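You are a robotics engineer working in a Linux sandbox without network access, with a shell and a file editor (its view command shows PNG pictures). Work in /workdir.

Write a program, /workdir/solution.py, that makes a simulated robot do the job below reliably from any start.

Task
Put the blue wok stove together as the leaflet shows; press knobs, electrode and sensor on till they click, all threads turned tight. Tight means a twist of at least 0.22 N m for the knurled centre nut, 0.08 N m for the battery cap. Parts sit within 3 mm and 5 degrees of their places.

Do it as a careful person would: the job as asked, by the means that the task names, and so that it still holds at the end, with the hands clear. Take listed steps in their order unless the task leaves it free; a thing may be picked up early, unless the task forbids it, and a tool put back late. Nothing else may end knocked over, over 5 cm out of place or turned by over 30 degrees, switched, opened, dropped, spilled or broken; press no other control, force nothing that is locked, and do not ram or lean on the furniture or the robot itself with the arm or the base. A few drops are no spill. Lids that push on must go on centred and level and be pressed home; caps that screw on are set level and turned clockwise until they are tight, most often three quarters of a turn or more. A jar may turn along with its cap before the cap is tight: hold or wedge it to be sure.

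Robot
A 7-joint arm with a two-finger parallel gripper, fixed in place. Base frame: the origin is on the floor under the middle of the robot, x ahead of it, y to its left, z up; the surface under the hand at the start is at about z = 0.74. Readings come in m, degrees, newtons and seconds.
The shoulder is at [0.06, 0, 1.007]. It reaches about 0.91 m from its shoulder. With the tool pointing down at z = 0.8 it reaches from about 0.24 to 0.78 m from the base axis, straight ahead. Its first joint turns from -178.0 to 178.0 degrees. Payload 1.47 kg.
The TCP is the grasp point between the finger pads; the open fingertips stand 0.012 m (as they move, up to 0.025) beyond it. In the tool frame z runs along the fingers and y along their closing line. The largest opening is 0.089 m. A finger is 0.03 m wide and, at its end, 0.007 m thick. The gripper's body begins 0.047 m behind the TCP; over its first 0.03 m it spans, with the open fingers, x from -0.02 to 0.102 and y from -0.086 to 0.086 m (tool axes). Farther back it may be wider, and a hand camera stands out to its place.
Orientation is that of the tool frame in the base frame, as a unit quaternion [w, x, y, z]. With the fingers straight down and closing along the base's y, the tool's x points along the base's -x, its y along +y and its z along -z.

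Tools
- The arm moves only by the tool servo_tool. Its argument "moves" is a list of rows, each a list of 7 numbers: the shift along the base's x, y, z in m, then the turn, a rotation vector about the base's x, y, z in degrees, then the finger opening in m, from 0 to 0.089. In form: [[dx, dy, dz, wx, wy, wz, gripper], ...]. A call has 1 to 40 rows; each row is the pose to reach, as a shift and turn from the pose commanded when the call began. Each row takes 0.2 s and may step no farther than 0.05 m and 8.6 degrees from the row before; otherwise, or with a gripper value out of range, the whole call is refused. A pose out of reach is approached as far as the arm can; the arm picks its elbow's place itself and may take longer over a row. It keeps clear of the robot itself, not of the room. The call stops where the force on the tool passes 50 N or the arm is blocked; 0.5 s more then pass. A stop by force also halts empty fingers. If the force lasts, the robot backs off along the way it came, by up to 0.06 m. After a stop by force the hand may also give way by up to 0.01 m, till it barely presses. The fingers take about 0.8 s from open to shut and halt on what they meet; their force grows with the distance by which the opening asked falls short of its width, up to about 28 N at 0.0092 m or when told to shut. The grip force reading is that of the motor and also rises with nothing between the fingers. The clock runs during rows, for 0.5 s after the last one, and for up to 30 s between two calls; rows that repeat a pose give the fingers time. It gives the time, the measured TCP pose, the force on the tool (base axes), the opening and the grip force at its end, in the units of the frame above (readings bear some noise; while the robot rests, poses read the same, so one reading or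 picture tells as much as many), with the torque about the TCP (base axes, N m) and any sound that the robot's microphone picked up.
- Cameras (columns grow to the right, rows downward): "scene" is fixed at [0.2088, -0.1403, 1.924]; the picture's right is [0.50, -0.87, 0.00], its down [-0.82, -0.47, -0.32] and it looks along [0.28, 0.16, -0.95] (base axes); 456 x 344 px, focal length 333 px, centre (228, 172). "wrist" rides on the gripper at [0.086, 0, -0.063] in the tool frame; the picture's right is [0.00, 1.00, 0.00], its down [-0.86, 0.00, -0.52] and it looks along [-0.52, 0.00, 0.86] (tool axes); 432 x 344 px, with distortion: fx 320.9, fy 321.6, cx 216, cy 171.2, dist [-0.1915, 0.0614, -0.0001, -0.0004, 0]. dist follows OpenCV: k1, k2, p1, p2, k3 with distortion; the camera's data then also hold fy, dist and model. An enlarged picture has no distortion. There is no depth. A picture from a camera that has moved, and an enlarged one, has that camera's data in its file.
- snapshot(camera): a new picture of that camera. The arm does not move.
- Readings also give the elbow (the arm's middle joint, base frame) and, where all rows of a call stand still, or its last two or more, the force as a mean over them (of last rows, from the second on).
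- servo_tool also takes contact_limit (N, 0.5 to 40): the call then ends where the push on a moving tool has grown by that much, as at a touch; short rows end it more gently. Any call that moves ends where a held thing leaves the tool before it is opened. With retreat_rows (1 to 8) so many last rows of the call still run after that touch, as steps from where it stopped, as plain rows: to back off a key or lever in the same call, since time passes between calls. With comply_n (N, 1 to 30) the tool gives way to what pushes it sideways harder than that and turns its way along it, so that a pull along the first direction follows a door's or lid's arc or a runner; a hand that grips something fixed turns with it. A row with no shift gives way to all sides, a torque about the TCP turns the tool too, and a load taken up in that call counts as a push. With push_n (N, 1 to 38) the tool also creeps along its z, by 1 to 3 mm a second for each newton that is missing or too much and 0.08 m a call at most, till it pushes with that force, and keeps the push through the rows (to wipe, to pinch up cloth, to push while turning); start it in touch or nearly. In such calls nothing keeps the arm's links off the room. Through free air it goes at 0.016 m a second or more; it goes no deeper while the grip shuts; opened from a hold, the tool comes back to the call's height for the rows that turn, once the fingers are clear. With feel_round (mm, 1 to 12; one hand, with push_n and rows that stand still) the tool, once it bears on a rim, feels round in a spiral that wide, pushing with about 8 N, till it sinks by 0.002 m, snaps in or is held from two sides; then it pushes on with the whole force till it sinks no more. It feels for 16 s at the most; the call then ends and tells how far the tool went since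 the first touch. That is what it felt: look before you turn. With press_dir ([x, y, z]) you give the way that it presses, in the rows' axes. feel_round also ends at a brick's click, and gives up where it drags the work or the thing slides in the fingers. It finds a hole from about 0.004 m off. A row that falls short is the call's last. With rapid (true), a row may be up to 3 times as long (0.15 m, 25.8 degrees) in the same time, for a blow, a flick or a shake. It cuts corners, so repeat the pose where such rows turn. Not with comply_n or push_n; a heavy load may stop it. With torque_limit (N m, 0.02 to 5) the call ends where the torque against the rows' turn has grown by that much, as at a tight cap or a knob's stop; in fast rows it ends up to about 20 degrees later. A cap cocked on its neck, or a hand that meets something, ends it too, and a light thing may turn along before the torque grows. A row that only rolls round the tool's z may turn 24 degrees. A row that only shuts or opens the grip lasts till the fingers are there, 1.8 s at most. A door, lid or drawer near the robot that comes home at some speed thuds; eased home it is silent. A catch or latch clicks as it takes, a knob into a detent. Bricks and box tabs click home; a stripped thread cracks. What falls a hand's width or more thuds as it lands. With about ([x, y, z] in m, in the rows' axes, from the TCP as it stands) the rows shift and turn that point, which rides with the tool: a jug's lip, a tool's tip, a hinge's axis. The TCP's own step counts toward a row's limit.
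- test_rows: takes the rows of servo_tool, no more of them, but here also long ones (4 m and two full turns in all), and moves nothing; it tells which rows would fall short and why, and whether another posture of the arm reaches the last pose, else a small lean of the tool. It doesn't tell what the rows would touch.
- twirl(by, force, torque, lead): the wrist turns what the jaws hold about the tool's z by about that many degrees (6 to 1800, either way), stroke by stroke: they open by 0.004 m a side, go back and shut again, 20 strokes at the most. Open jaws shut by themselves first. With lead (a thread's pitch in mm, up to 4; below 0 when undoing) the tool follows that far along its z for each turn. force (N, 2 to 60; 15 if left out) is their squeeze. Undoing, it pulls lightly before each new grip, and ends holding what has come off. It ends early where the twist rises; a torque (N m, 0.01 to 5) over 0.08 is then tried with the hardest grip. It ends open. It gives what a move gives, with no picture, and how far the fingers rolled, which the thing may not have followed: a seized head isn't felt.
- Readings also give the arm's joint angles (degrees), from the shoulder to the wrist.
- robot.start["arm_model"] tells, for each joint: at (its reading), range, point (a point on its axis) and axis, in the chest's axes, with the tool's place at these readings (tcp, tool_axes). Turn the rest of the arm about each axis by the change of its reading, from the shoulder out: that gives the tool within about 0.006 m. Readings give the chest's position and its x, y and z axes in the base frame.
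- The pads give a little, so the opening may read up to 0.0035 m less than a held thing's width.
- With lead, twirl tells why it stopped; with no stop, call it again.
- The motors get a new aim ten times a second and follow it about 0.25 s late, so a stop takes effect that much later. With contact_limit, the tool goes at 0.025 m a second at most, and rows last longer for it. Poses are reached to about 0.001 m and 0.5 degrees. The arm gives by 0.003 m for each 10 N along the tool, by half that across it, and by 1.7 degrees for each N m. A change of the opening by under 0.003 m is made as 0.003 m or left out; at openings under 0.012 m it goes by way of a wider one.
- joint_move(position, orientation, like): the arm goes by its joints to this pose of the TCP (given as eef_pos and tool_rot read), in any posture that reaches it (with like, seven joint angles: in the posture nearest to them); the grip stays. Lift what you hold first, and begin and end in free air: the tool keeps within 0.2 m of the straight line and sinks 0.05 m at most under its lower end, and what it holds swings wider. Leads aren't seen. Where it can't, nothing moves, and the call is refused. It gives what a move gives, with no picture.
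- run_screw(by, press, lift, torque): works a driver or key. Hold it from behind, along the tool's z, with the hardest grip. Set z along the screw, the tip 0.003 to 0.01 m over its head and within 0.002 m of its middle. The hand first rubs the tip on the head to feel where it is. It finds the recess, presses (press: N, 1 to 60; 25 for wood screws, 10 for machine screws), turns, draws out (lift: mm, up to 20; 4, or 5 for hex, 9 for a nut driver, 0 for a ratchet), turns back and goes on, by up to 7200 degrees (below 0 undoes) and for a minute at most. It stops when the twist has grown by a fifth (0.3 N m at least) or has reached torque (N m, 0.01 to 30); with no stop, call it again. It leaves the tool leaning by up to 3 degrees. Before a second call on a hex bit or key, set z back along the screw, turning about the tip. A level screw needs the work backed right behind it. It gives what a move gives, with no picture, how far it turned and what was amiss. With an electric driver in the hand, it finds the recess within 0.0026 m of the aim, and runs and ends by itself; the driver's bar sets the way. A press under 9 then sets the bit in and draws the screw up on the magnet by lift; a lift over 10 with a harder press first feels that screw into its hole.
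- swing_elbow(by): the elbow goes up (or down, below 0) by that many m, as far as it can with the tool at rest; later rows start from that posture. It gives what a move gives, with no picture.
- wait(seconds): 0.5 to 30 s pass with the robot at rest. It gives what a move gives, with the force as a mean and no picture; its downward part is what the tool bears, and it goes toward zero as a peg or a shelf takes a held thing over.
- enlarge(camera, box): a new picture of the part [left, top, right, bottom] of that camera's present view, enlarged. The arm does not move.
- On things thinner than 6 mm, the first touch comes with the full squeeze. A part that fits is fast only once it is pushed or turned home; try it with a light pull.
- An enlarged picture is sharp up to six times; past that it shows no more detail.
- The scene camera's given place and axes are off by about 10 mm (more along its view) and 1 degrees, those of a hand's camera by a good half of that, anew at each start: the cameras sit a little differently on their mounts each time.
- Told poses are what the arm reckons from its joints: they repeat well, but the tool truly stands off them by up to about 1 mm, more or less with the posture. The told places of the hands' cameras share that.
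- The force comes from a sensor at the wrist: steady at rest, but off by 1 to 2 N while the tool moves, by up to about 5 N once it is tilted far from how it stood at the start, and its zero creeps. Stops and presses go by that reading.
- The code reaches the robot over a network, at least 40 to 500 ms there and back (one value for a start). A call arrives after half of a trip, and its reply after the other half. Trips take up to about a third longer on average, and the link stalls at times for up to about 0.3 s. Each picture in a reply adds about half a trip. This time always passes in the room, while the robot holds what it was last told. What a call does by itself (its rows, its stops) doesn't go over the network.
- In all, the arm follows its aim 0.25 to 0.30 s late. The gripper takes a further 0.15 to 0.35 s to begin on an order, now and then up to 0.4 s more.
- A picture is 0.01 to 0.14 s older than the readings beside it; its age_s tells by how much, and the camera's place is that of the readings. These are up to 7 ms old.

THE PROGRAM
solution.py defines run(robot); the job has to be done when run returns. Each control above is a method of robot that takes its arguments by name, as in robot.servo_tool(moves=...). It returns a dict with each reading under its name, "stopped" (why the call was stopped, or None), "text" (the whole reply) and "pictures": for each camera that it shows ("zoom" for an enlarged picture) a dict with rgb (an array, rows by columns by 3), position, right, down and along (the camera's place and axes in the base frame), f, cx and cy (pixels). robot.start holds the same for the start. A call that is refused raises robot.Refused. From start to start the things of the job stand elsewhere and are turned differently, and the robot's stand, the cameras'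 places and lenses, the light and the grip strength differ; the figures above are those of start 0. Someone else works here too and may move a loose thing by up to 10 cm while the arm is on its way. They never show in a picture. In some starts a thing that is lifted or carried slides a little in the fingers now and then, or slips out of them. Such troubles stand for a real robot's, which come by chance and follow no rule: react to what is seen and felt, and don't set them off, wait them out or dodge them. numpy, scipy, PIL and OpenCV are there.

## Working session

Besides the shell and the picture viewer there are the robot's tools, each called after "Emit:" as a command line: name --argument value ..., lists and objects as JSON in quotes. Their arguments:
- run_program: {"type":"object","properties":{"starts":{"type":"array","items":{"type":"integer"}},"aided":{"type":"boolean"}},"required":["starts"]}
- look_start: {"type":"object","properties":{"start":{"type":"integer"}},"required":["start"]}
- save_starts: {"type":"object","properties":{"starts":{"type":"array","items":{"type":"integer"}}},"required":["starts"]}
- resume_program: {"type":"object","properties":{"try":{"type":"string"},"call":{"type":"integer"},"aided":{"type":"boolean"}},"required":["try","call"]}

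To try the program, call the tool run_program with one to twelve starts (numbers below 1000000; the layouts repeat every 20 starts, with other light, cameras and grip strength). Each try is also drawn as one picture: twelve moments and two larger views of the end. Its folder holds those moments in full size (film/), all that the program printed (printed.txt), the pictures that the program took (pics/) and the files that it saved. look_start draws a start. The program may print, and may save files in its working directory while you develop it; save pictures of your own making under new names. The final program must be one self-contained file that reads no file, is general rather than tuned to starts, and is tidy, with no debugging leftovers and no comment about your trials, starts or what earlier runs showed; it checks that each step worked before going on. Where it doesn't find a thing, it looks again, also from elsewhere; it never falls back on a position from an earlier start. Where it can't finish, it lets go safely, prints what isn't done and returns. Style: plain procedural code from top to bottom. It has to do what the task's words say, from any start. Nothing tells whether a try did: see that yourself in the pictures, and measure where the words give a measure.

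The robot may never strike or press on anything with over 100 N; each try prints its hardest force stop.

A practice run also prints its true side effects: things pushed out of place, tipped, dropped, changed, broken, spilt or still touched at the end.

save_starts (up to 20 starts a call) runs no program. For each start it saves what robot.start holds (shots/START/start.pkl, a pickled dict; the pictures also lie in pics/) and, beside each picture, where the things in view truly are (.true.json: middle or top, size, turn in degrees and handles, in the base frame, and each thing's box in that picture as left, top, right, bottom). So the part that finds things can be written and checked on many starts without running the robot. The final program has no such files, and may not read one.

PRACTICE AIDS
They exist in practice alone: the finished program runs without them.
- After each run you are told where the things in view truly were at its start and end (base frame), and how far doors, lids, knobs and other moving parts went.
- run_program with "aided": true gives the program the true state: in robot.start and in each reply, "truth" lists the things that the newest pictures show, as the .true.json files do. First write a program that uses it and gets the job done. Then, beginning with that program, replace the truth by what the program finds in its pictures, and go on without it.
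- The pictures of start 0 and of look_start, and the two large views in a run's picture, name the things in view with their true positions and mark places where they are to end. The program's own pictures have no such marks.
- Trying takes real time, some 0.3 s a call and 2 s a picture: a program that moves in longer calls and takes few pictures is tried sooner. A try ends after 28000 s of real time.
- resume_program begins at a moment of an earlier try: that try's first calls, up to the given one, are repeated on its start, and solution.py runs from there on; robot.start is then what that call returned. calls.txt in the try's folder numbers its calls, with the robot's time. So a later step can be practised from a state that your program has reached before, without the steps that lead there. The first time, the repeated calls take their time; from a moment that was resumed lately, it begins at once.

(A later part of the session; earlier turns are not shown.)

View /workdir/runs/047_start191/film.png

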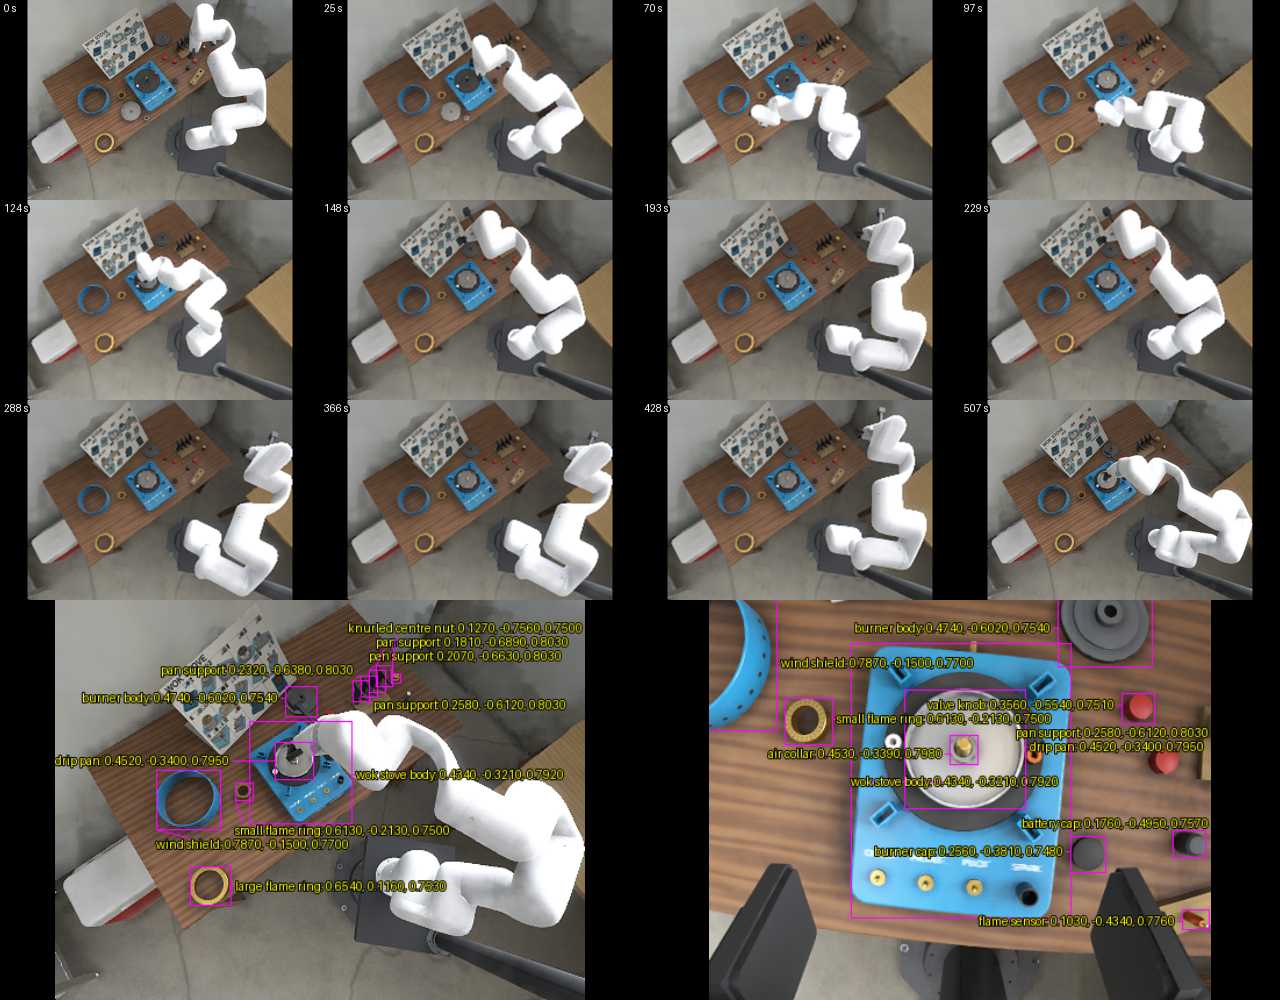

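View /workdir/runs/047_start192/film.png

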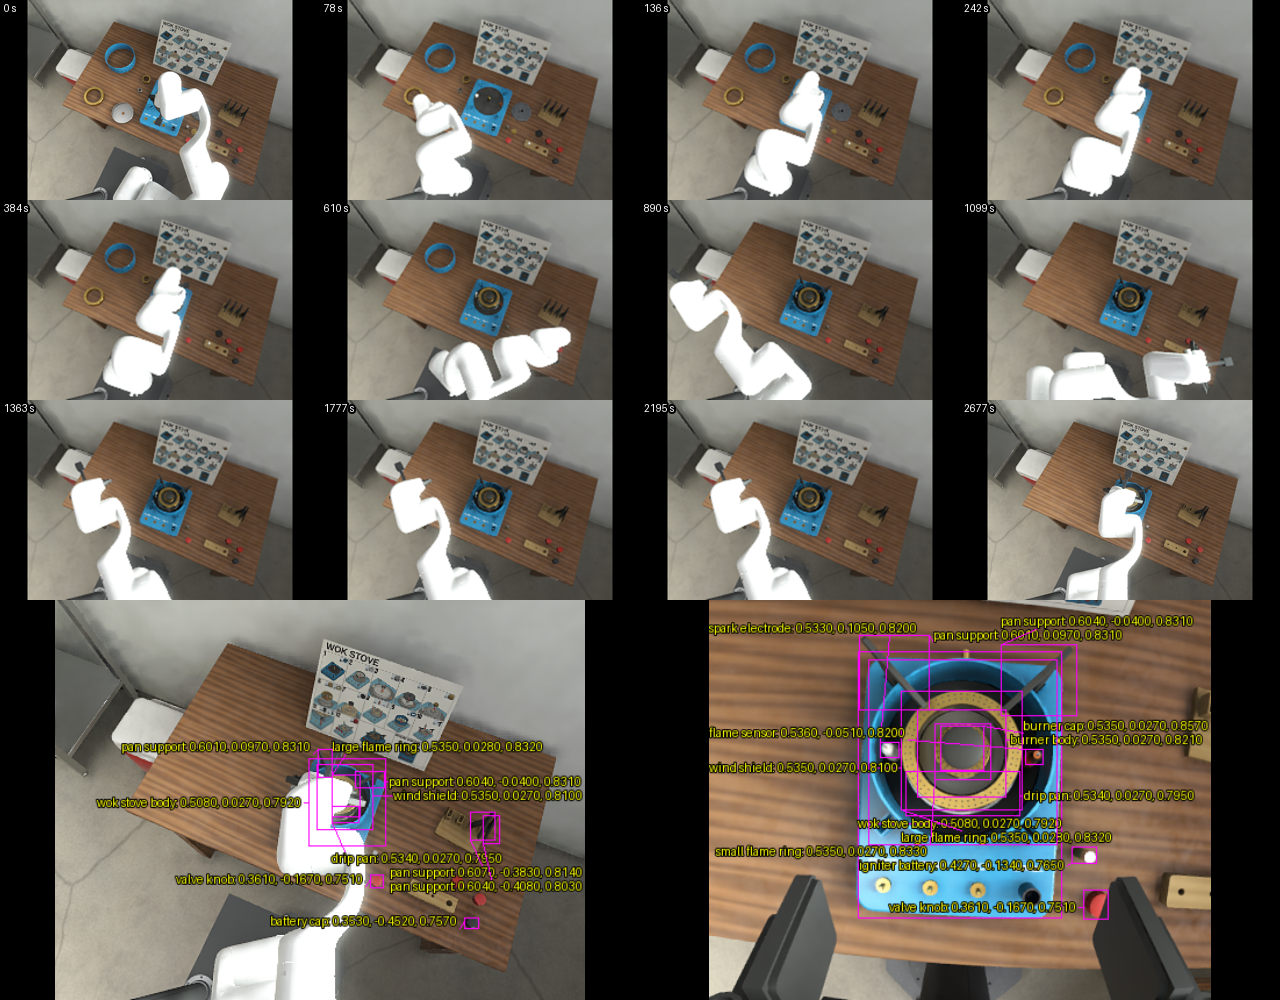

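```bash
cd /workdir && wc -l src/*.py && cat src/p0_head.py src/p1*.py
```

```text
   58 src/dbg.py
   86 src/p0_head.py
  229 src/p1_shapes.py
  387 src/p2_vision.py
  267 src/p3_motion.py
  372 src/p4_survey.py
  756 src/p5_job.py
 2155 total
"""Puts the blue wok stove together as its leaflet shows.

Everything is measured with the wrist camera, by fitting models of the parts to its pictures.
Lengths are in mm and angles in degrees; a pose is a 4 x 4 matrix in the robot's base frame.
"""
from types import SimpleNamespace

import cv2
import numpy as np
from scipy.optimize import least_squares
from scipy.spatial import cKDTree
from scipy.spatial.transform import Rotation

TABLE = 740.0


# ---------------------------------------------------------------------------------------------
# Poses
# ---------------------------------------------------------------------------------------------

def turn(vector):
    """The rotation matrix of a rotation vector."""
    return Rotation.from_rotvec(vector, degrees=True).as_matrix()


def turn_between(a, b):
    """The rotation vector that takes the axes of pose a to those of pose b."""
    return Rotation.from_matrix(b[:3, :3] @ a[:3, :3].T).as_rotvec(degrees=True)


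def pose(place=(0, 0, 0), yaw=0.0, axes=np.eye(3)):
    """A pose at a place, with the given axes turned by yaw about the vertical."""
    matrix = np.eye(4)
    matrix[:3, :3] = turn([0, 0, yaw]) @ axes
    matrix[:3, 3] = place
    return matrix


def step(change):
    """The pose that shifts by change[:3] and turns by the rotation vector change[3:]."""
    return pose(change[:3], axes=turn(change[3:]))


def raised(frame, height):
    return pose((0, 0, height)) @ frame


def inverse(frame):
    return np.linalg.inv(frame)


def apply(frame, points):
    return np.asarray(points, float) @ frame[:3, :3].T + frame[:3, 3]


def length(vectors):
    return np.linalg.norm(vectors, axis=-1)


def wrap(angle):
    return (angle + 180) % 360 - 180


def heading(vector):
    return float(np.degrees(np.arctan2(vector[1], vector[0])))


def towards(angle):
    return np.array([np.cos(np.radians(angle)), np.sin(np.radians(angle)), 0.0])


def tilt(frame):
    """The angle between a pose's z axis and the vertical."""
    return float(np.degrees(np.arccos(np.clip(frame[2, 2], -1, 1))))


def grid(*ranges):
    """Every combination of the given values, one to a row."""
    return np.stack(np.meshgrid(*ranges, indexing="ij"), -1).reshape(-1, len(ranges)).astype(float)


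def spread(half, spacing):
    """Evenly spaced values from -half to half, with zero among them."""
    count = int(round(half / spacing))
    return np.arange(-count, count + 1) * spacing


# ---------------------------------------------------------------------------------------------
# Shapes: every thing is made of turned and extruded solids
# ---------------------------------------------------------------------------------------------

WOOD, BLUE, BRASS, BRIGHT, GREY, BLACK, RED, ORANGE, GREEN, PINE, LIT_GREEN = range(11)
MIRROR = -1
CELLS_PER_MM = 4
FLAT = np.array([[1.0, 0, 0], [0, 0, -1], [0, 1, 0]])


def section_map(outline):
    """A bitmap of what lies well inside an outline, and the place of its first cell."""
    corner = outline.min(0) - 1
    cells = (outline - corner) * CELLS_PER_MM
    bitmap = np.zeros(np.ceil(cells.max(0)[::-1]).astype(int) + 5, np.uint8)
    cv2.fillPoly(bitmap, [np.round(cells).astype(np.int32)], 1)
    return cv2.erode(bitmap, np.ones((5, 5), np.uint8)) > 0, corner


def sides_of(outline):
    """Start, end and outward normal of each side of an anticlockwise outline, and whether the
    side begins at a sharp corner."""
    ends = np.roll(outline, -1, 0)
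    along = (ends - outline) / length(ends - outline)[:, None]
    sharp = (along * np.roll(along, 1, 0)).sum(1) < np.cos(np.radians(28))
    return zip(outline, ends, along[:, ::-1] * [1, -1], sharp)


def points_between(a, b, spacing):
    count = max(1, round(float(length(b - a)) / spacing))
    return a + (b - a) * ((np.arange(count) + 0.5) / count)[:, None]


def circle(radius, height, count):
    """Points on a level circle round the z axis, and the outward direction at each."""
    out = np.array([towards(angle) for angle in (np.arange(count) + 0.5) * 360 / count])
    return out * radius + [0, 0, height], out


def turned(section, x=0.0, y=0.0):
    """A solid of revolution. Its section lists radius, height and the paint of the next side."""
    outline = np.array([corner[:2] for corner in section], float)
    edges, skin, walls = [], [], []
    for (a, b, normal, sharp), (_, _, paint) in zip(sides_of(outline), section):
        if max(a[0], b[0]) == 0:
            continue
        if sharp and a[0] > 1:
            points, out = circle(a[0], a[1], max(12, round(8 * a[0] ** 0.5)))
            edges += [[*p, -o[1], o[0], 0] for p, o in zip(points, out)]
        if normal[0] > 0.05:
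            walls += [[*p, *normal] for p in points_between(a, b, 2.5)]
        for radius, height in points_between(a, b, 6):
            points, out = circle(radius, height, max(8, round(radius * 0.8)))
            skin += [[*p, *(o[:2] * normal[0]), normal[1], paint] for p, o in zip(points, out)]
    return solid(pose((x, y, 0)), outline, None, edges, skin, walls)


def extruded(outline, thickness, paint, frame=np.eye(4), crisp=True):
    """A plate whose outline lies in the x-z plane of a frame; soft edges are not modelled."""
    outline = np.array(outline, float)
    half = thickness / 2
    edges, skin = [], []
    for a, b, normal, sharp in sides_of(outline):
        across = points_between(np.array([-half]), np.array([half]), 5)[:, 0]
        edges += [[u, y, v, -normal[1], 0, normal[0]]
                  for u, v in points_between(a, b, 3) for y in (-half, half)]
        edges += [[a[0], y, a[1], 0, 1, 0] for y in across if sharp]
        skin += [[u, y, v, normal[0], 0, normal[1], paint]
                 for u, v in points_between(a, b, 6) for y in across]
    spacing = 5 if np.ptp(outline, axis=0).max() < 120 else 10
    for u, v in grid(*[np.arange(low + spacing / 2, high, spacing)
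                       for low, high in zip(outline.min(0), outline.max(0))]):
        if cv2.pointPolygonTest(outline.astype(np.float32), (u, v), True) > 1.5:
            skin += [[u, side * half, v, 0, side, 0, paint] for side in (-1, 1)]
    return solid(frame, outline, half, edges if crisp else [], skin, [])


def solid(frame, outline, half, edges, skin, walls):
    bitmap, corner = section_map(outline)
    edges, skin = np.reshape(edges, (-1, 6)), np.reshape(skin, (-1, 7))
    for rows in (edges, skin):
        rows[:, :3], rows[:, 3:6] = apply(frame, rows[:, :3]), rows[:, 3:6] @ frame[:3, :3].T
    middle = (skin[:, :3].min(0) + skin[:, :3].max(0)) / 2
    return SimpleNamespace(frame=frame, bitmap=bitmap, corner=corner, half=half, edges=edges,
                           skin=skin, walls=np.reshape(walls, (-1, 4)), middle=middle,
                           radius=length(skin[:, :3] - middle).max() + 4)


def slab(x, y, z, paint, frame=np.eye(4), crisp=True, rounding=0.0):
    """A level block that spans the given ranges, with its upright corners rounded."""
    outline = [(cx + rounding * towards(angle)[0], cy + rounding * towards(angle)[1])
               for quarter, (cx, cy) in enumerate([
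                   (x[1] - rounding, -y[0] - rounding), (x[0] + rounding, -y[0] - rounding),
                   (x[0] + rounding, -y[1] + rounding), (x[1] - rounding, -y[1] + rounding)])
               for angle in 90 * quarter + np.linspace(0, 90, 5 if rounding else 1)]
    return extruded(outline, z[1] - z[0], paint, frame @ pose((0, 0, np.mean(z)), axes=FLAT), crisp)


def shape(*solids):
    """A thing made of solids, without the edges and skin that lie inside one of them."""
    edges = np.vstack([s.edges for s in solids])
    skin = np.vstack([s.skin for s in solids])
    covered = np.zeros(len(skin), bool)
    for s in solids:
        covered |= inside(s, skin[:, :3] + skin[:, 3:6])
    skin = skin[~covered]
    hull = np.vstack([skin[:, :3], edges[:, :3]])
    return SimpleNamespace(solids=solids, edges=edges, skin=skin, hull=hull,
                           middle=(hull.min(0) + hull.max(0)) / 2, height=hull[:, 2].max(),
                           radius=length(hull[:, :2]).max())


def inside(body, points):
    """Which of the points, given in the frame of its thing, lie inside a solid."""
    x, y, z = np.moveaxis(apply(inverse(body.frame), points), -1, 0)
    u = np.hypot(x, y) if body.half is None else x
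    rows, columns = body.bitmap.shape
    hit = body.bitmap[
        np.clip(np.round((z - body.corner[1]) * CELLS_PER_MM), 0, rows - 1).astype(int),
        np.clip(np.round((u - body.corner[0]) * CELLS_PER_MM), 0, columns - 1).astype(int)]
    return hit if body.half is None else hit & (np.abs(y) < body.half - 0.4)


def on_its_side(form, wall_paint):
    """A round thing as it looks when toppled: its rims are faint, and shiny walls catch light."""
    edges, skin = form.edges[length(form.edges[:, :2]) > 5][::2], form.skin.copy()
    skin[skin[:, 6] == MIRROR, 6] = wall_paint
    return SimpleNamespace(**{**vars(form), "edges": edges, "skin": skin})


def probe_shape(paint):
    return shape(turned([(0, 0, MIRROR), (3, 0, MIRROR), (3, 11, paint), (6.5, 11, paint),
                         (6.5, 42, paint), (4, 46, MIRROR), (1.5, 46, MIRROR), (1.5, 56, MIRROR),
                         (0, 56, MIRROR)]))


def ring_shape(inner, outer, height, chamfer):
    return shape(turned([(inner, 0, BRASS), (outer, 0, MIRROR), (outer, height - chamfer, BRASS),
                         (outer - chamfer, height, BRASS), (inner, height, MIRROR)]))


SOCKETS = {"electrode": (0, 78), "sensor": (0, -78)}
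VALVES = [(-155, 85), (-155, 29), (-155, -27)]
TUBE = (-155, -86)
SLOTS = [pose(114 * towards(angle), angle) for angle in (45, -45, 135, -135)]


def stove_shape():
    """The stove's origin is on the table under its stud; x points to its back."""
    solids = [
        slab((-187, 120), (-120, 120), (0, 40), BLUE, crisp=False, rounding=22),
        turned([(0, 39, BLACK), (92.7, 39, BLACK), (92.7, 45.5, BLACK), (0, 45.5, BLACK)]),
        turned([(0, 44, MIRROR), (8, 44, MIRROR), (8, 90, MIRROR), (6, 93, MIRROR),
                (6, 101, MIRROR), (5, 103.4, BRASS), (0, 103.4, BRASS)]),
        turned([(8.75, 39, BLACK), (10.85, 39, BLACK), (10.85, 72, BLACK), (8.75, 72, BLACK)],
               *TUBE)]
    for (x, y), paint in zip(SOCKETS.values(), (BRIGHT, ORANGE)):
        solids.append(turned([(4.1, 44, paint), (9, 44, paint), (9, 63.5, paint),
                              (4.1, 63.5, MIRROR)], x, y))
    for x, y in VALVES:
        solids.append(turned([(0, 39, MIRROR), (9, 39, MIRROR), (9, 46, BRASS), (3, 46, MIRROR),
                              (3, 58, MIRROR), (2, 60, BRASS), (0, 60, BRASS)], x, y))
    for slot in SLOTS:
        block = slab((-14.7, 14.7), (-7.7, 7.7), (39, 66), BLUE, slot)
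        mouth = slab((-12.1, 12.1), (-5.05, 5.05), (65, 66), BLUE, slot).edges
        block.edges = np.vstack([block.edges, mouth[mouth[:, 2] > 65.9]])
        block.skin[block.skin[:, 5] > 0.5, 6] = MIRROR
        solids.append(block)
    return shape(*solids)


def leaflet_shape():
    """A folded card; its origin is the middle of its front foot and x points to its back."""
    outline = [(-212, 0), (212, 0), (212, 315), (-212, 315)]
    front = extruded(outline, 1, BRIGHT, step([0, 0, 0, 0, 30, 0]) @ pose(yaw=90))
    front.skin[front.skin[:, 2] > 70, 6] = MIRROR
    back = extruded(outline, 1, MIRROR, step([315, 0, 0, 0, -30, 0]) @ pose(yaw=90), crisp=False)
    return shape(front, back)


RACK_PLACES = [pose((0, y, 12)) for y in (-54, -18, 18, 54)]
HOLDER_PLACES = [pose((x, 0, 8)) for x in (-50, 0, 50)]

SHAPES = {
    "stove": stove_shape(),
    "pan": shape(turned([(8.75, 0, BRIGHT), (65.8, 0, MIRROR), (65.8, 17.6, BRIGHT),
                         (62.3, 18, MIRROR), (62.3, 3.2, BRIGHT), (8.75, 3.2, MIRROR)])),
    "collar": shape(turned([(10.25, 0, BRIGHT), (15, 0, MIRROR), (15, 17.1, BRIGHT),
                            (14.2, 18, BRIGHT), (10.25, 18, MIRROR)])),
    "burner": shape(turned([(8.5, 0, GREY), (60.75, 0, GREY), (60.75, 11, GREY), (45.5, 11, GREY),
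                            (45.5, 15, GREY), (17.75, 15, GREY), (17.75, 27.7, GREY),
                            (8.5, 28, MIRROR)])),
    "nut": shape(turned([(0, 0, BRASS), (16.8, 0, MIRROR), (16.8, 13, BRASS), (16.25, 14, BRASS),
                         (11, 14, MIRROR), (11, 19.5, BRASS), (9.5, 21, BRASS), (0, 21, BRASS)])),
    "small ring": ring_shape(19, 28, 20, 0.8),
    "large ring": ring_shape(47, 61, 26, 0.8),
    "burner cap": shape(turned([(0, 0, BLACK), (21, 0, BLACK), (21, 13, BLACK), (12, 15, BLACK),
                                (0, 16, BLACK)])),
    "electrode": probe_shape(BRIGHT),
    "sensor": probe_shape(ORANGE),
    "shield": shape(turned([(93.5, 0, BLUE), (97.6, 0, BLUE), (97.6, 59.7, BLUE),
                            (93.5, 60, BLUE)])),
    "support": shape(extruded([(-10, 0), (10, 0), (10, 77.5), (27, 95.5), (27, 101), (24, 102.7),
                               (10, 100), (-10, 98), (-57.5, 88.5), (-60.5, 86), (-60.5, 82.7),
                               (-57.5, 80.7), (-10, 78.5)], 6, BLACK)),
    "battery": shape(turned([(0, 0, BRIGHT), (7, 0, GREEN), (7, 34, MIRROR), (7, 49, BRIGHT),
                             (0, 50, BRIGHT)])),
    "battery cap": shape(turned([(0, 0, BLACK), (14.8, 0, BLACK), (14.8, 31, BLACK),
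                                 (11, 34, BLACK), (0, 34, BLACK)])),
    "knob": shape(turned([(0, 0, RED), (16.7, 0, RED), (16.7, 18.5, RED), (16, 19.7, RED),
                          (8, 21.5, RED), (0, 22, RED)])),
    "leaflet": leaflet_shape(),
    "holder": shape(slab((-71, 71), (-21.5, 21.5), (0, 19), PINE, rounding=5)),
    "rack": shape(slab((-71, 27), (-67, 67), (0, 12), PINE),
                  *[slab((-14.7, 14.7), (-7.7, 7.7), (-1, 22), PINE, place, crisp=False)
                    for place in RACK_PLACES]),
}


# The round parts that can come to rest on their sides, and the paint that their walls then show.
TOPPLING = {"electrode": MIRROR, "sensor": MIRROR, "battery": MIRROR, "battery cap": BLACK,
            "collar": BRIGHT, "nut": BRASS, "knob": RED}
SHAPES.update({f"lying {kind}": on_its_side(SHAPES[kind], paint)
               for kind, paint in TOPPLING.items()})

# A support that has fallen flat is held by its leg, and so counts as a kind of its own.
FALLEN = "fallen support"
SHAPES[FALLEN] = SHAPES["lying support"] = SHAPES["support"]
```

```bash
cd /workdir && cat src/p2*.py
```

```text
# ---------------------------------------------------------------------------------------------
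# The hand, as a few boxes in the tool frame
# ---------------------------------------------------------------------------------------------

CAMERA_MOUNT = pose((86.17, 0, -63.18),
                    axes=np.array([[0, -0.85582, -0.51728], [1, 0, 0], [0, -0.51728, 0.85582]]))


def fingertips(opening):
    """How far the fingertips stand beyond the TCP."""
    return float(np.sqrt(55 ** 2 - (opening / 2 - 8.95) ** 2) - 30.04)


def finger_boxes(opening):
    """The low and high corners of the boxes that hold the two fingers."""
    tip, gap = fingertips(opening), opening / 2
    one = np.array([[[-16, gap, tip - 41], [16, gap + 7, tip]],
                    [[-9, gap, tip - 41], [9, gap + 14, tip - 6]],
                    [[-15, gap, tip - 71], [15, gap + 16, tip - 41]],
                    [[-8, gap, tip - 85], [8, gap + 45, tip - 50]]])
    other = one.copy()
    other[:, :, 1] = -one[:, ::-1, 1]
    return np.vstack([one, other])


BODY_BOXES = np.array([[[-24, -56, -100], [24, 56, -47]],
                       [[-40, -56, -260], [40, 56, -100]],
                       [[-56, -19, -126], [0, 19, -82]],
                       [[0, -22, -130], [106, 22, -60]]], float)


# ---------------------------------------------------------------------------------------------
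# Pictures: what is seen of a thing, how well that agrees with a picture, and the best pose
# ---------------------------------------------------------------------------------------------

# Each paint's range of brightness, warmth and yellowness, measured from the table's wood.
PAINT_RANGES = np.array([
    [[-0.70, 0.40], [-0.15, 0.11], [-0.06, 0.05]],
    [[-1.50, 0.90], [-2.00, -0.40], [-0.10, 0.90]],
    [[-0.35, 0.90], [-0.22, 0.35], [0.07, 0.35]],
    [[0.08, 2.00], [-0.36, -0.12], [-0.05, 0.09]],
    [[-0.75, 0.50], [-0.36, -0.16], [-0.05, 0.06]],
    [[-3.00, 0.08], [-0.36, -0.11], [-0.06, 0.09]],
    [[-1.60, 0.60], [-0.10, 0.60], [-0.90, -0.12]],
    [[-1.60, 0.50], [0.13, 1.00], [-0.16, 0.16]],
    [[-1.60, -0.20], [-0.40, 0.15], [0.16, 0.90]],
    [[-0.80, 0.70], [-0.18, 0.22], [0.05, 0.26]],
    [[-0.70, 0.50], [-0.45, -0.12], [0.27, 0.90]]], np.float32)
PAINT_SOFTNESS = np.array([0.25, 0.06, 0.04], np.float32)


def tints(rgb):
    """Brightness, warmth and yellowness of colours."""
    red, green, blue = np.moveaxis(np.log(np.asarray(rgb, np.float32) + 8), -1, 0)
    return np.stack([(red + green + blue) / 3, (red - blue) / 2, green - (red + blue) / 2], -1)


def wood_tint(pictures):
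    """The usual tint of the table top in some pictures of it."""
    values = np.vstack([tints(cv2.blur(picture["rgb"], (5, 5))[::4, ::4]).reshape(-1, 3)
                        for picture in pictures])
    brown = (values[:, 1] > 0.14) & (values[:, 1] < 0.45) & (np.abs(values[:, 2]) < 0.08)
    return np.median(values[brown & (values[:, 0] > 4.2)], 0)


def paint_odds(rgb, wood):
    """For every pixel and paint, from 0 to 255: how well the one suits the other."""
    values = tints(rgb) - wood
    odds = np.empty((len(PAINT_RANGES), *rgb.shape[:2]), np.uint8)
    for paint, (low, high) in enumerate(np.swapaxes(PAINT_RANGES, 1, 2)):
        depth = np.clip(np.minimum(values - low, high - values) / PAINT_SOFTNESS + 0.5, 0, 1)
        odds[paint] = 255 * depth[..., 0] * depth[..., 1] * depth[..., 2]
    glare = rgb[..., :2].min(-1) > 235
    odds[BRASS, glare] = np.maximum(odds[BRASS, glare], 180)
    odds[GREEN] = np.maximum(odds[GREEN], odds[LIT_GREEN])
    return odds


def told_camera(picture):
    u, _, v = np.linalg.svd(np.array([picture["right"], picture["down"], picture["along"]]).T)
    return pose(np.array(picture["position"]) * 1000, axes=u @ v)


def new_shot(picture, calibration, wood):
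    """A picture made ready for measuring."""
    told = told_camera(picture)
    rgb = picture["rgb"].astype(np.float32)
    soft = cv2.GaussianBlur(rgb, (0, 0), 0.9)
    dx, dy = (cv2.Sobel(soft, cv2.CV_32F, *order) / 8 for order in ((1, 0), (0, 1)))
    xx, yy, xy = (cv2.GaussianBlur((a * b).sum(2), (0, 0), 1.0)
                  for a, b in ((dx, dx), (dy, dy), (dx, dy)))
    noise = float(np.sqrt(np.percentile(xx + yy, 30)))
    grain = np.dstack([xx - yy, 2 * xy]) / (xx + yy + (2.5 + 2 * noise) ** 2)[..., None]
    return SimpleNamespace(told=told, camera=told @ calibration, f=picture["f"], soft=soft,
                           centre=np.array([picture["cx"], picture["cy"]]) - 0.5, grain=grain,
                           size=np.array(rgb.shape[1::-1]), noise=noise,
                           paints=paint_odds(soft, wood), hand=told @ inverse(CAMERA_MOUNT),
                           opening=picture.get("opening"))


def project(shot, points):
    seen = apply(inverse(shot.camera), points)
    return seen[..., :2] / np.maximum(seen[..., 2:], 1) * shot.f + shot.centre


def in_picture(shot, pixels, margin=3):
    return ((pixels > margin) & (pixels < shot.size - 1 - margin)).all(-1)


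def sample(image, pixels):
    """The values of an image at an array (rows, columns, 2) of places."""
    places = np.clip(pixels, -10, 2000).astype(np.float32)
    return np.concatenate([cv2.remap(image, places[i:i + 30000], None, cv2.INTER_LINEAR,
                                     borderMode=cv2.BORDER_REPLICATE)
                           for i in range(0, len(places), 30000)])


def behind_fingers(shot, points):
    to_tool = inverse(shot.hand)
    eye, ends = apply(to_tool, shot.camera[:3, 3]), apply(to_tool, points)
    boxes = finger_boxes(shot.opening) + [[-1.5, -1, -1.5], [1.5, 1, 1.5]]
    rays = np.where(np.abs(ends - eye) < 1e-6, 1e-6, ends - eye)
    cuts = (boxes - eye) / rays[:, None, None]
    enter, leave = cuts.min(2).max(-1), cuts.max(2).min(-1)
    return ((enter < leave) & (enter < 1) & (leave > 0)).any(1)


def visible(shot, points, things):
    """Which of the points the picture shows, with the fingers and the things in the way."""
    shown = in_picture(shot, project(shot, points)) & ~behind_fingers(shot, points)
    for form, frame in things:
        to_thing = inverse(frame)
        starts = apply(to_thing, points)
        rays = apply(to_thing, shot.camera[:3, 3]) - starts
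        ranges = length(rays)
        rays /= ranges[:, None]
        for body in form.solids:
            nearest = ((body.middle - starts) * rays).sum(1)
            miss = length(starts + rays * np.clip(nearest, 0, ranges)[:, None] - body.middle)
            near = np.flatnonzero(shown & (miss < body.radius))
            if len(near):
                along = np.maximum(nearest[near] - body.radius, 1.2)[:, None] + np.arange(
                    0, 2 * body.radius, 1.5 if body.radius < 110 else 4)
                hit = inside(body, starts[near, None] + rays[near, None] * along[..., None])
                shown[near] = ~(hit & (along < ranges[near, None])).any(1)
    return shown


def outlines(form, eye):
    """Points and tangents where the turned walls of a thing curve away from an eye."""
    found = [np.zeros((0, 6))]
    for body in form.solids:
        radius, height, out, up = body.walls.T
        offset = eye - body.frame[:3, 3]
        cosine = (radius - up / out * (offset[2] - height)) / max(length(offset[:2]), 1e-6)
        for side in (-1, 1):
            angle = np.arctan2(offset[1], offset[0]) + side * np.arccos(np.clip(cosine, -1, 1))
            c, s = np.cos(angle), np.sin(angle)
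            points = np.c_[radius * c, radius * s, height] + body.frame[:3, 3]
            found.append(np.c_[points, -up * c, -up * s, out][np.abs(cosine) < 0.9])
    return np.vstack(found)


def seen_edges(shot, form, frame, others):
    """The edge points of a thing that a picture shows, and their normals in the picture."""
    edges = np.vstack([form.edges, outlines(form, apply(inverse(frame), shot.camera[:3, 3]))])
    points = apply(frame, edges[:, :3])
    tangents = project(shot, points + 0.1 * edges[:, 3:] @ frame[:3, :3].T) - project(shot, points)
    shown = visible(shot, points, [(form, frame), *others]) & (length(tangents) > 1e-3)
    tangents = tangents[shown] / length(tangents[shown])[:, None]
    return points[shown], tangents[:, ::-1] * [1, -1]


def seen_skin(shot, form, frame, others, most=150):
    """Some painted points of a thing that a picture shows, and their paints."""
    points, normals = apply(frame, form.skin[:, :3]), form.skin[:, 3:6] @ frame[:3, :3].T
    rays = shot.camera[:3, 3] - points
    facing = np.flatnonzero((form.skin[:, 6] != MIRROR) & in_picture(shot, project(shot, points))
                            & ((rays * normals).sum(1) > 0.25 * length(rays)))
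    facing = facing[some(len(facing), most)]
    facing = facing[visible(shot, points[facing], [(form, frame), *others])]
    return points[facing], form.skin[facing, 6].astype(int)


def some(count, most):
    """At most so many indices, spread evenly but not regularly over a range."""
    return np.sort(np.argsort(np.arange(count) * 0.6180339887 % 1)[:most])


def edge_peaks(shot, pixels, normals, reach):
    """Offsets and strengths of the picture's edges along the normals through some pixels."""
    offsets = np.arange(-reach - 1, reach + 1.01, 0.5)
    lines = pixels[:, None] + normals[:, None] * offsets[:, None]
    aside = (normals[:, ::-1] * [1.2, -1.2])[:, None]
    profile = sum(sample(shot.soft, lines + k * aside) for k in (-1, 0, 1)) / 3
    slope = length(profile[:, 2:] - profile[:, :-2])
    before, here, after = slope[:, :-2], slope[:, 1:-1], slope[:, 2:]
    bend = np.minimum(before - 2 * here + after, -1e-6)
    strength = here ** 2 / (here ** 2 + (3 + 3 * shot.noise) ** 2)
    return (offsets[2:-2] + np.clip(0.25 * (before - after) / bend, -0.5, 0.5),
            np.where((here >= before) & (here > after), strength ** 2, 0))


def pixel_rates(shot, points, normals, frame):
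    """How fast points cross their edges in a picture as they move by each step of a frame."""
    seen = apply(inverse(shot.camera), points)
    push = np.c_[normals, -(normals * seen[:, :2]).sum(1) / seen[:, 2]] * shot.f / seen[:, 2:]
    push = push @ shot.camera[:3, :3].T @ frame[:3, :3]
    return np.c_[push, np.radians(np.cross(apply(inverse(frame), points), push))]


def fit(form, frame, shots, freedom, others=(), pivot=None, reaches=(5, 3, 2), camera_freedom=0):
    """Move a thing until its edges lie on those of the pictures.

    `freedom` tells how far it may be expected to shift along and turn about the axes of `pivot`.
    With `camera_freedom` the camera is moved on its mount as well.
    """
    pivot = frame if pivot is None else pivot
    scale = np.r_[freedom, np.zeros(6) + camera_freedom]
    total = np.zeros(12)
    for reach in reaches:
        rates, offsets, strengths = [], [], []
        for shot in shots:
            points, normals = seen_edges(shot, form, frame, others)
            if len(points):
                where, strength = edge_peaks(shot, project(shot, points), normals, reach)
                rates.append(np.c_[pixel_rates(shot, points, normals, pivot),
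                                   -pixel_rates(shot, points, normals, shot.camera)] * scale)
                offsets.append(where)
                strengths.append(strength)
        if not rates:
            break
        rates, offsets, strengths = np.vstack(rates), np.vstack(offsets), np.vstack(strengths)
        change = np.zeros(12)
        for blur in np.repeat(np.geomspace(reach * 0.6, max(0.7, reach * 0.3), 4), 3):
            weights = strengths * np.exp(-0.5 * ((offsets - (rates @ change)[:, None]) / blur) ** 2)
            targets = (weights * offsets).sum(1) / (weights.sum(1) + 1e-9)
            trust = weights.sum(1) / (weights.sum(1) + 0.25) / 4
            change = np.linalg.solve((rates.T * trust) @ rates + np.eye(12),
                                     rates.T @ (trust * targets) - total)
        total += change
        moved = pivot @ step((change * scale)[:6])
        frame, pivot = moved @ inverse(pivot) @ frame, moved
        for shot in shots if np.any(camera_freedom) else ():
            shot.camera = shot.camera @ step((change * scale)[6:])
    return frame


def agreement(form, frame, shots, others=(), shifts=np.zeros((1, 3))):
    """How well the pictures show a thing's edges and paint, from 0 to 1, for each shift of it."""
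    edge_sum, paint_sum = np.zeros((2, len(shifts)))
    edge_count = paint_count = 0
    for shot in shots:
        points, normals = seen_edges(shot, form, frame, others)
        if len(points):
            chosen = some(len(points), 160)
            pixels = project(shot, points[chosen] + shifts[:, None])
            nx, ny = normals[chosen].T
            along = (sample(shot.grain, pixels) * np.c_[nx * nx - ny * ny, 2 * nx * ny]).sum(-1)
            edge_sum += (along * in_picture(shot, pixels)).mean(1) * len(points)
            edge_count += len(points)
        points, paints = seen_skin(shot, form, frame, others)
        if len(points):
            u, v = np.moveaxis(np.clip(np.round(project(shot, points + shifts[:, None])),
                                       0, shot.size - 1).astype(int), -1, 0)
            paint_sum += shot.paints[paints, v, u].sum(1) / 255
            paint_count += len(points)
    edges = np.maximum(edge_sum / (edge_count + 4), 0)
    return edges * (0.25 + 0.75 * (paint_sum + 1) / (paint_count + 2))


def best_pose(form, frames, shots, others, shifts):
    """Of some poses, each tried with all the shifts, the one that agrees best."""
    scores = np.array([agreement(form, frame, shots, others, shifts) for frame in frames])
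    which, shift = np.unravel_index(scores.argmax(), scores.shape)
    return pose(shifts[shift]) @ frames[which]


def showing(shots, form, frame):
    """Those of the pictures that have some of a thing in them."""
    points = apply(frame, form.hull[some(len(form.hull), 40)])
    return [shot for shot in shots if in_picture(shot, project(shot, points)).any()]


def settle(form, frame, shots, others, half, spacing, yaws=(0,)):
    """The best pose of a resting thing within `half` of a guess, and its agreement."""
    shots = showing(shots, form, frame)
    place = apply(frame, form.middle)
    turned_frames = [pose(place, yaw) @ pose(-place) @ frame for yaw in yaws]
    shifts = grid(spread(half, spacing), spread(half, spacing), [0])
    frame = best_pose(form, turned_frames, shots, others, shifts)
    frame = fit(form, frame, shots, (4, 4, 0, 0, 0, 3 * (len(yaws) > 1)), others,
                pose(apply(frame, form.middle)))
    return frame, float(agreement(form, frame, shots, others)[0])


# ---------------------------------------------------------------------------------------------
# Searching the table
# ---------------------------------------------------------------------------------------------

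MAP_CORNER = np.array([-600.0, -1000.0])
MAP_SPAN = np.array([1700.0, 2000.0])


def clear_of_fingers(shot):
    mask = np.ones(shot.size[::-1], np.uint8)
    for box in finger_boxes(shot.opening):
        pixels = project(shot, apply(shot.hand, grid(*box.T)))
        cv2.fillConvexPoly(mask, cv2.convexHull(np.clip(pixels, -9999, 9999).astype(np.int32)), 0)
    return mask


def paint_map(shots, paint, height, cell):
    """A map of where some picture shows a paint, if that paint lies at the given height."""
    size = tuple(int(n) for n in MAP_SPAN / cell)
    found = np.zeros(size[::-1], np.uint8)
    for shot in shots:
        corners = shot.camera[:2, 3] + grid((0, 50), (0, 50))
        pixels = project(shot, np.c_[corners, np.full(4, height)])
        cells = (corners - MAP_CORNER) / cell
        warp = cv2.getPerspectiveTransform(np.float32(pixels), np.float32(cells))
        seen = cv2.warpPerspective(shot.paints[paint] * clear_of_fingers(shot), warp, size)
        found = np.maximum(found, seen)
    return found.astype(np.float32) / 255


def stamp(cells, size):
    """A kernel that sums a map over some offsets from its middle."""
    kernel = np.zeros((2 * size + 1, 2 * size + 1), np.float32)
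    u, v = np.round(cells[:, :2]).astype(int).T + size
    np.add.at(kernel, (v, u), 1)
    return kernel


def best_matches(terms, cell, yaws, count, centre, within):
    """Level poses near a centre at which the sum of some maps' means over some points peaks."""
    size = int(max(length(points[:, :2]).max() for _, points in terms) / cell) + 2
    best, best_yaws = np.full((2, *terms[0][0].shape), -np.inf, np.float32)
    for yaw in yaws:
        to_cells = turn([0, 0, -yaw])[:2, :2] / cell
        score = sum(cv2.filter2D(found, -1, stamp(points[:, :2] @ to_cells, size)) / len(points)
                    for found, points in terms)
        best_yaws[score > best] = yaw
        best = np.maximum(best, score)
    best = cv2.GaussianBlur(best, (0, 0), 1)
    places = np.dstack(np.indices(best.shape)[::-1]) * cell + MAP_CORNER
    best[length(places - centre[:2]) > within] = 0
    poses = []
    while len(poses) < count and best.max() > 0.3:
        v, u = np.unravel_index(best.argmax(), best.shape)
        poses.append(pose((*places[v, u], 0), float(best_yaws[v, u])))
        cv2.circle(best, (int(u), int(v)), min(size - 3, 16), 0, -1)
    return poses


def likely_poses(form, rest, yaws, shots, count, centre, within):
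    """Poses near a centre at which the paints suggest a thing that rests like `rest`."""
    cell = 2.0 if len(yaws) == 1 or form.radius < 65 else 4.0
    rest = pose((*-apply(rest, form.middle)[:2], 0)) @ rest
    tops = form.skin[(form.skin[:, 3:6] @ rest[2, :3] > 0.5) & (form.skin[:, 6] != MIRROR)]
    points = apply(rest, tops[:, :3])
    layers = np.c_[tops[:, 6], np.round(points[:, 2] / 12)]
    terms, own_paint = [], 0
    for layer in np.unique(layers, axis=0):
        among = (layers == layer).all(1)
        found = paint_map(shots, int(layer[0]), points[among, 2].mean(), cell) * among.mean()
        terms.append((found, points[among]))
        own_paint = own_paint + found

    hull = apply(rest, form.hull)
    size = int((length(hull[:, :2]).max() + 14) / cell)
    gaps = cv2.distanceTransform(np.uint8(stamp(hull / cell, size) == 0), cv2.DIST_L2, 5) * cell
    border = (np.argwhere((gaps > 7) & (gaps < 12))[:, ::-1] - size) * cell
    terms.append((0.4 * (paint_map(shots, WOOD, TABLE, cell) - own_paint), border))
    return [place @ rest for place in best_matches(terms, cell, yaws, count, centre, within)]


def likely_leaflet_poses(shots, yaws, centre, within):
    """The leaflet's foot is a stretch where the wood ends at something pale."""
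    wood = paint_map(shots, WOOD, TABLE, 4)
    pale = np.maximum(paint_map(shots, BRIGHT, TABLE, 4), paint_map(shots, GREY, TABLE, 4))
    terms = [(0.5 * wood, grid((-4, -8, -12, -16), spread(208, 4))),
             (0.5 * (pale - wood), grid((4, 8, 12, 16), spread(208, 4))),
             (0.3 * (wood - pale), grid((4, 8, 12), (-232, -224, 224, 232)))]
    return [raised(place, TABLE) for place in best_matches(terms, 4, yaws, 4, centre, within)]
```

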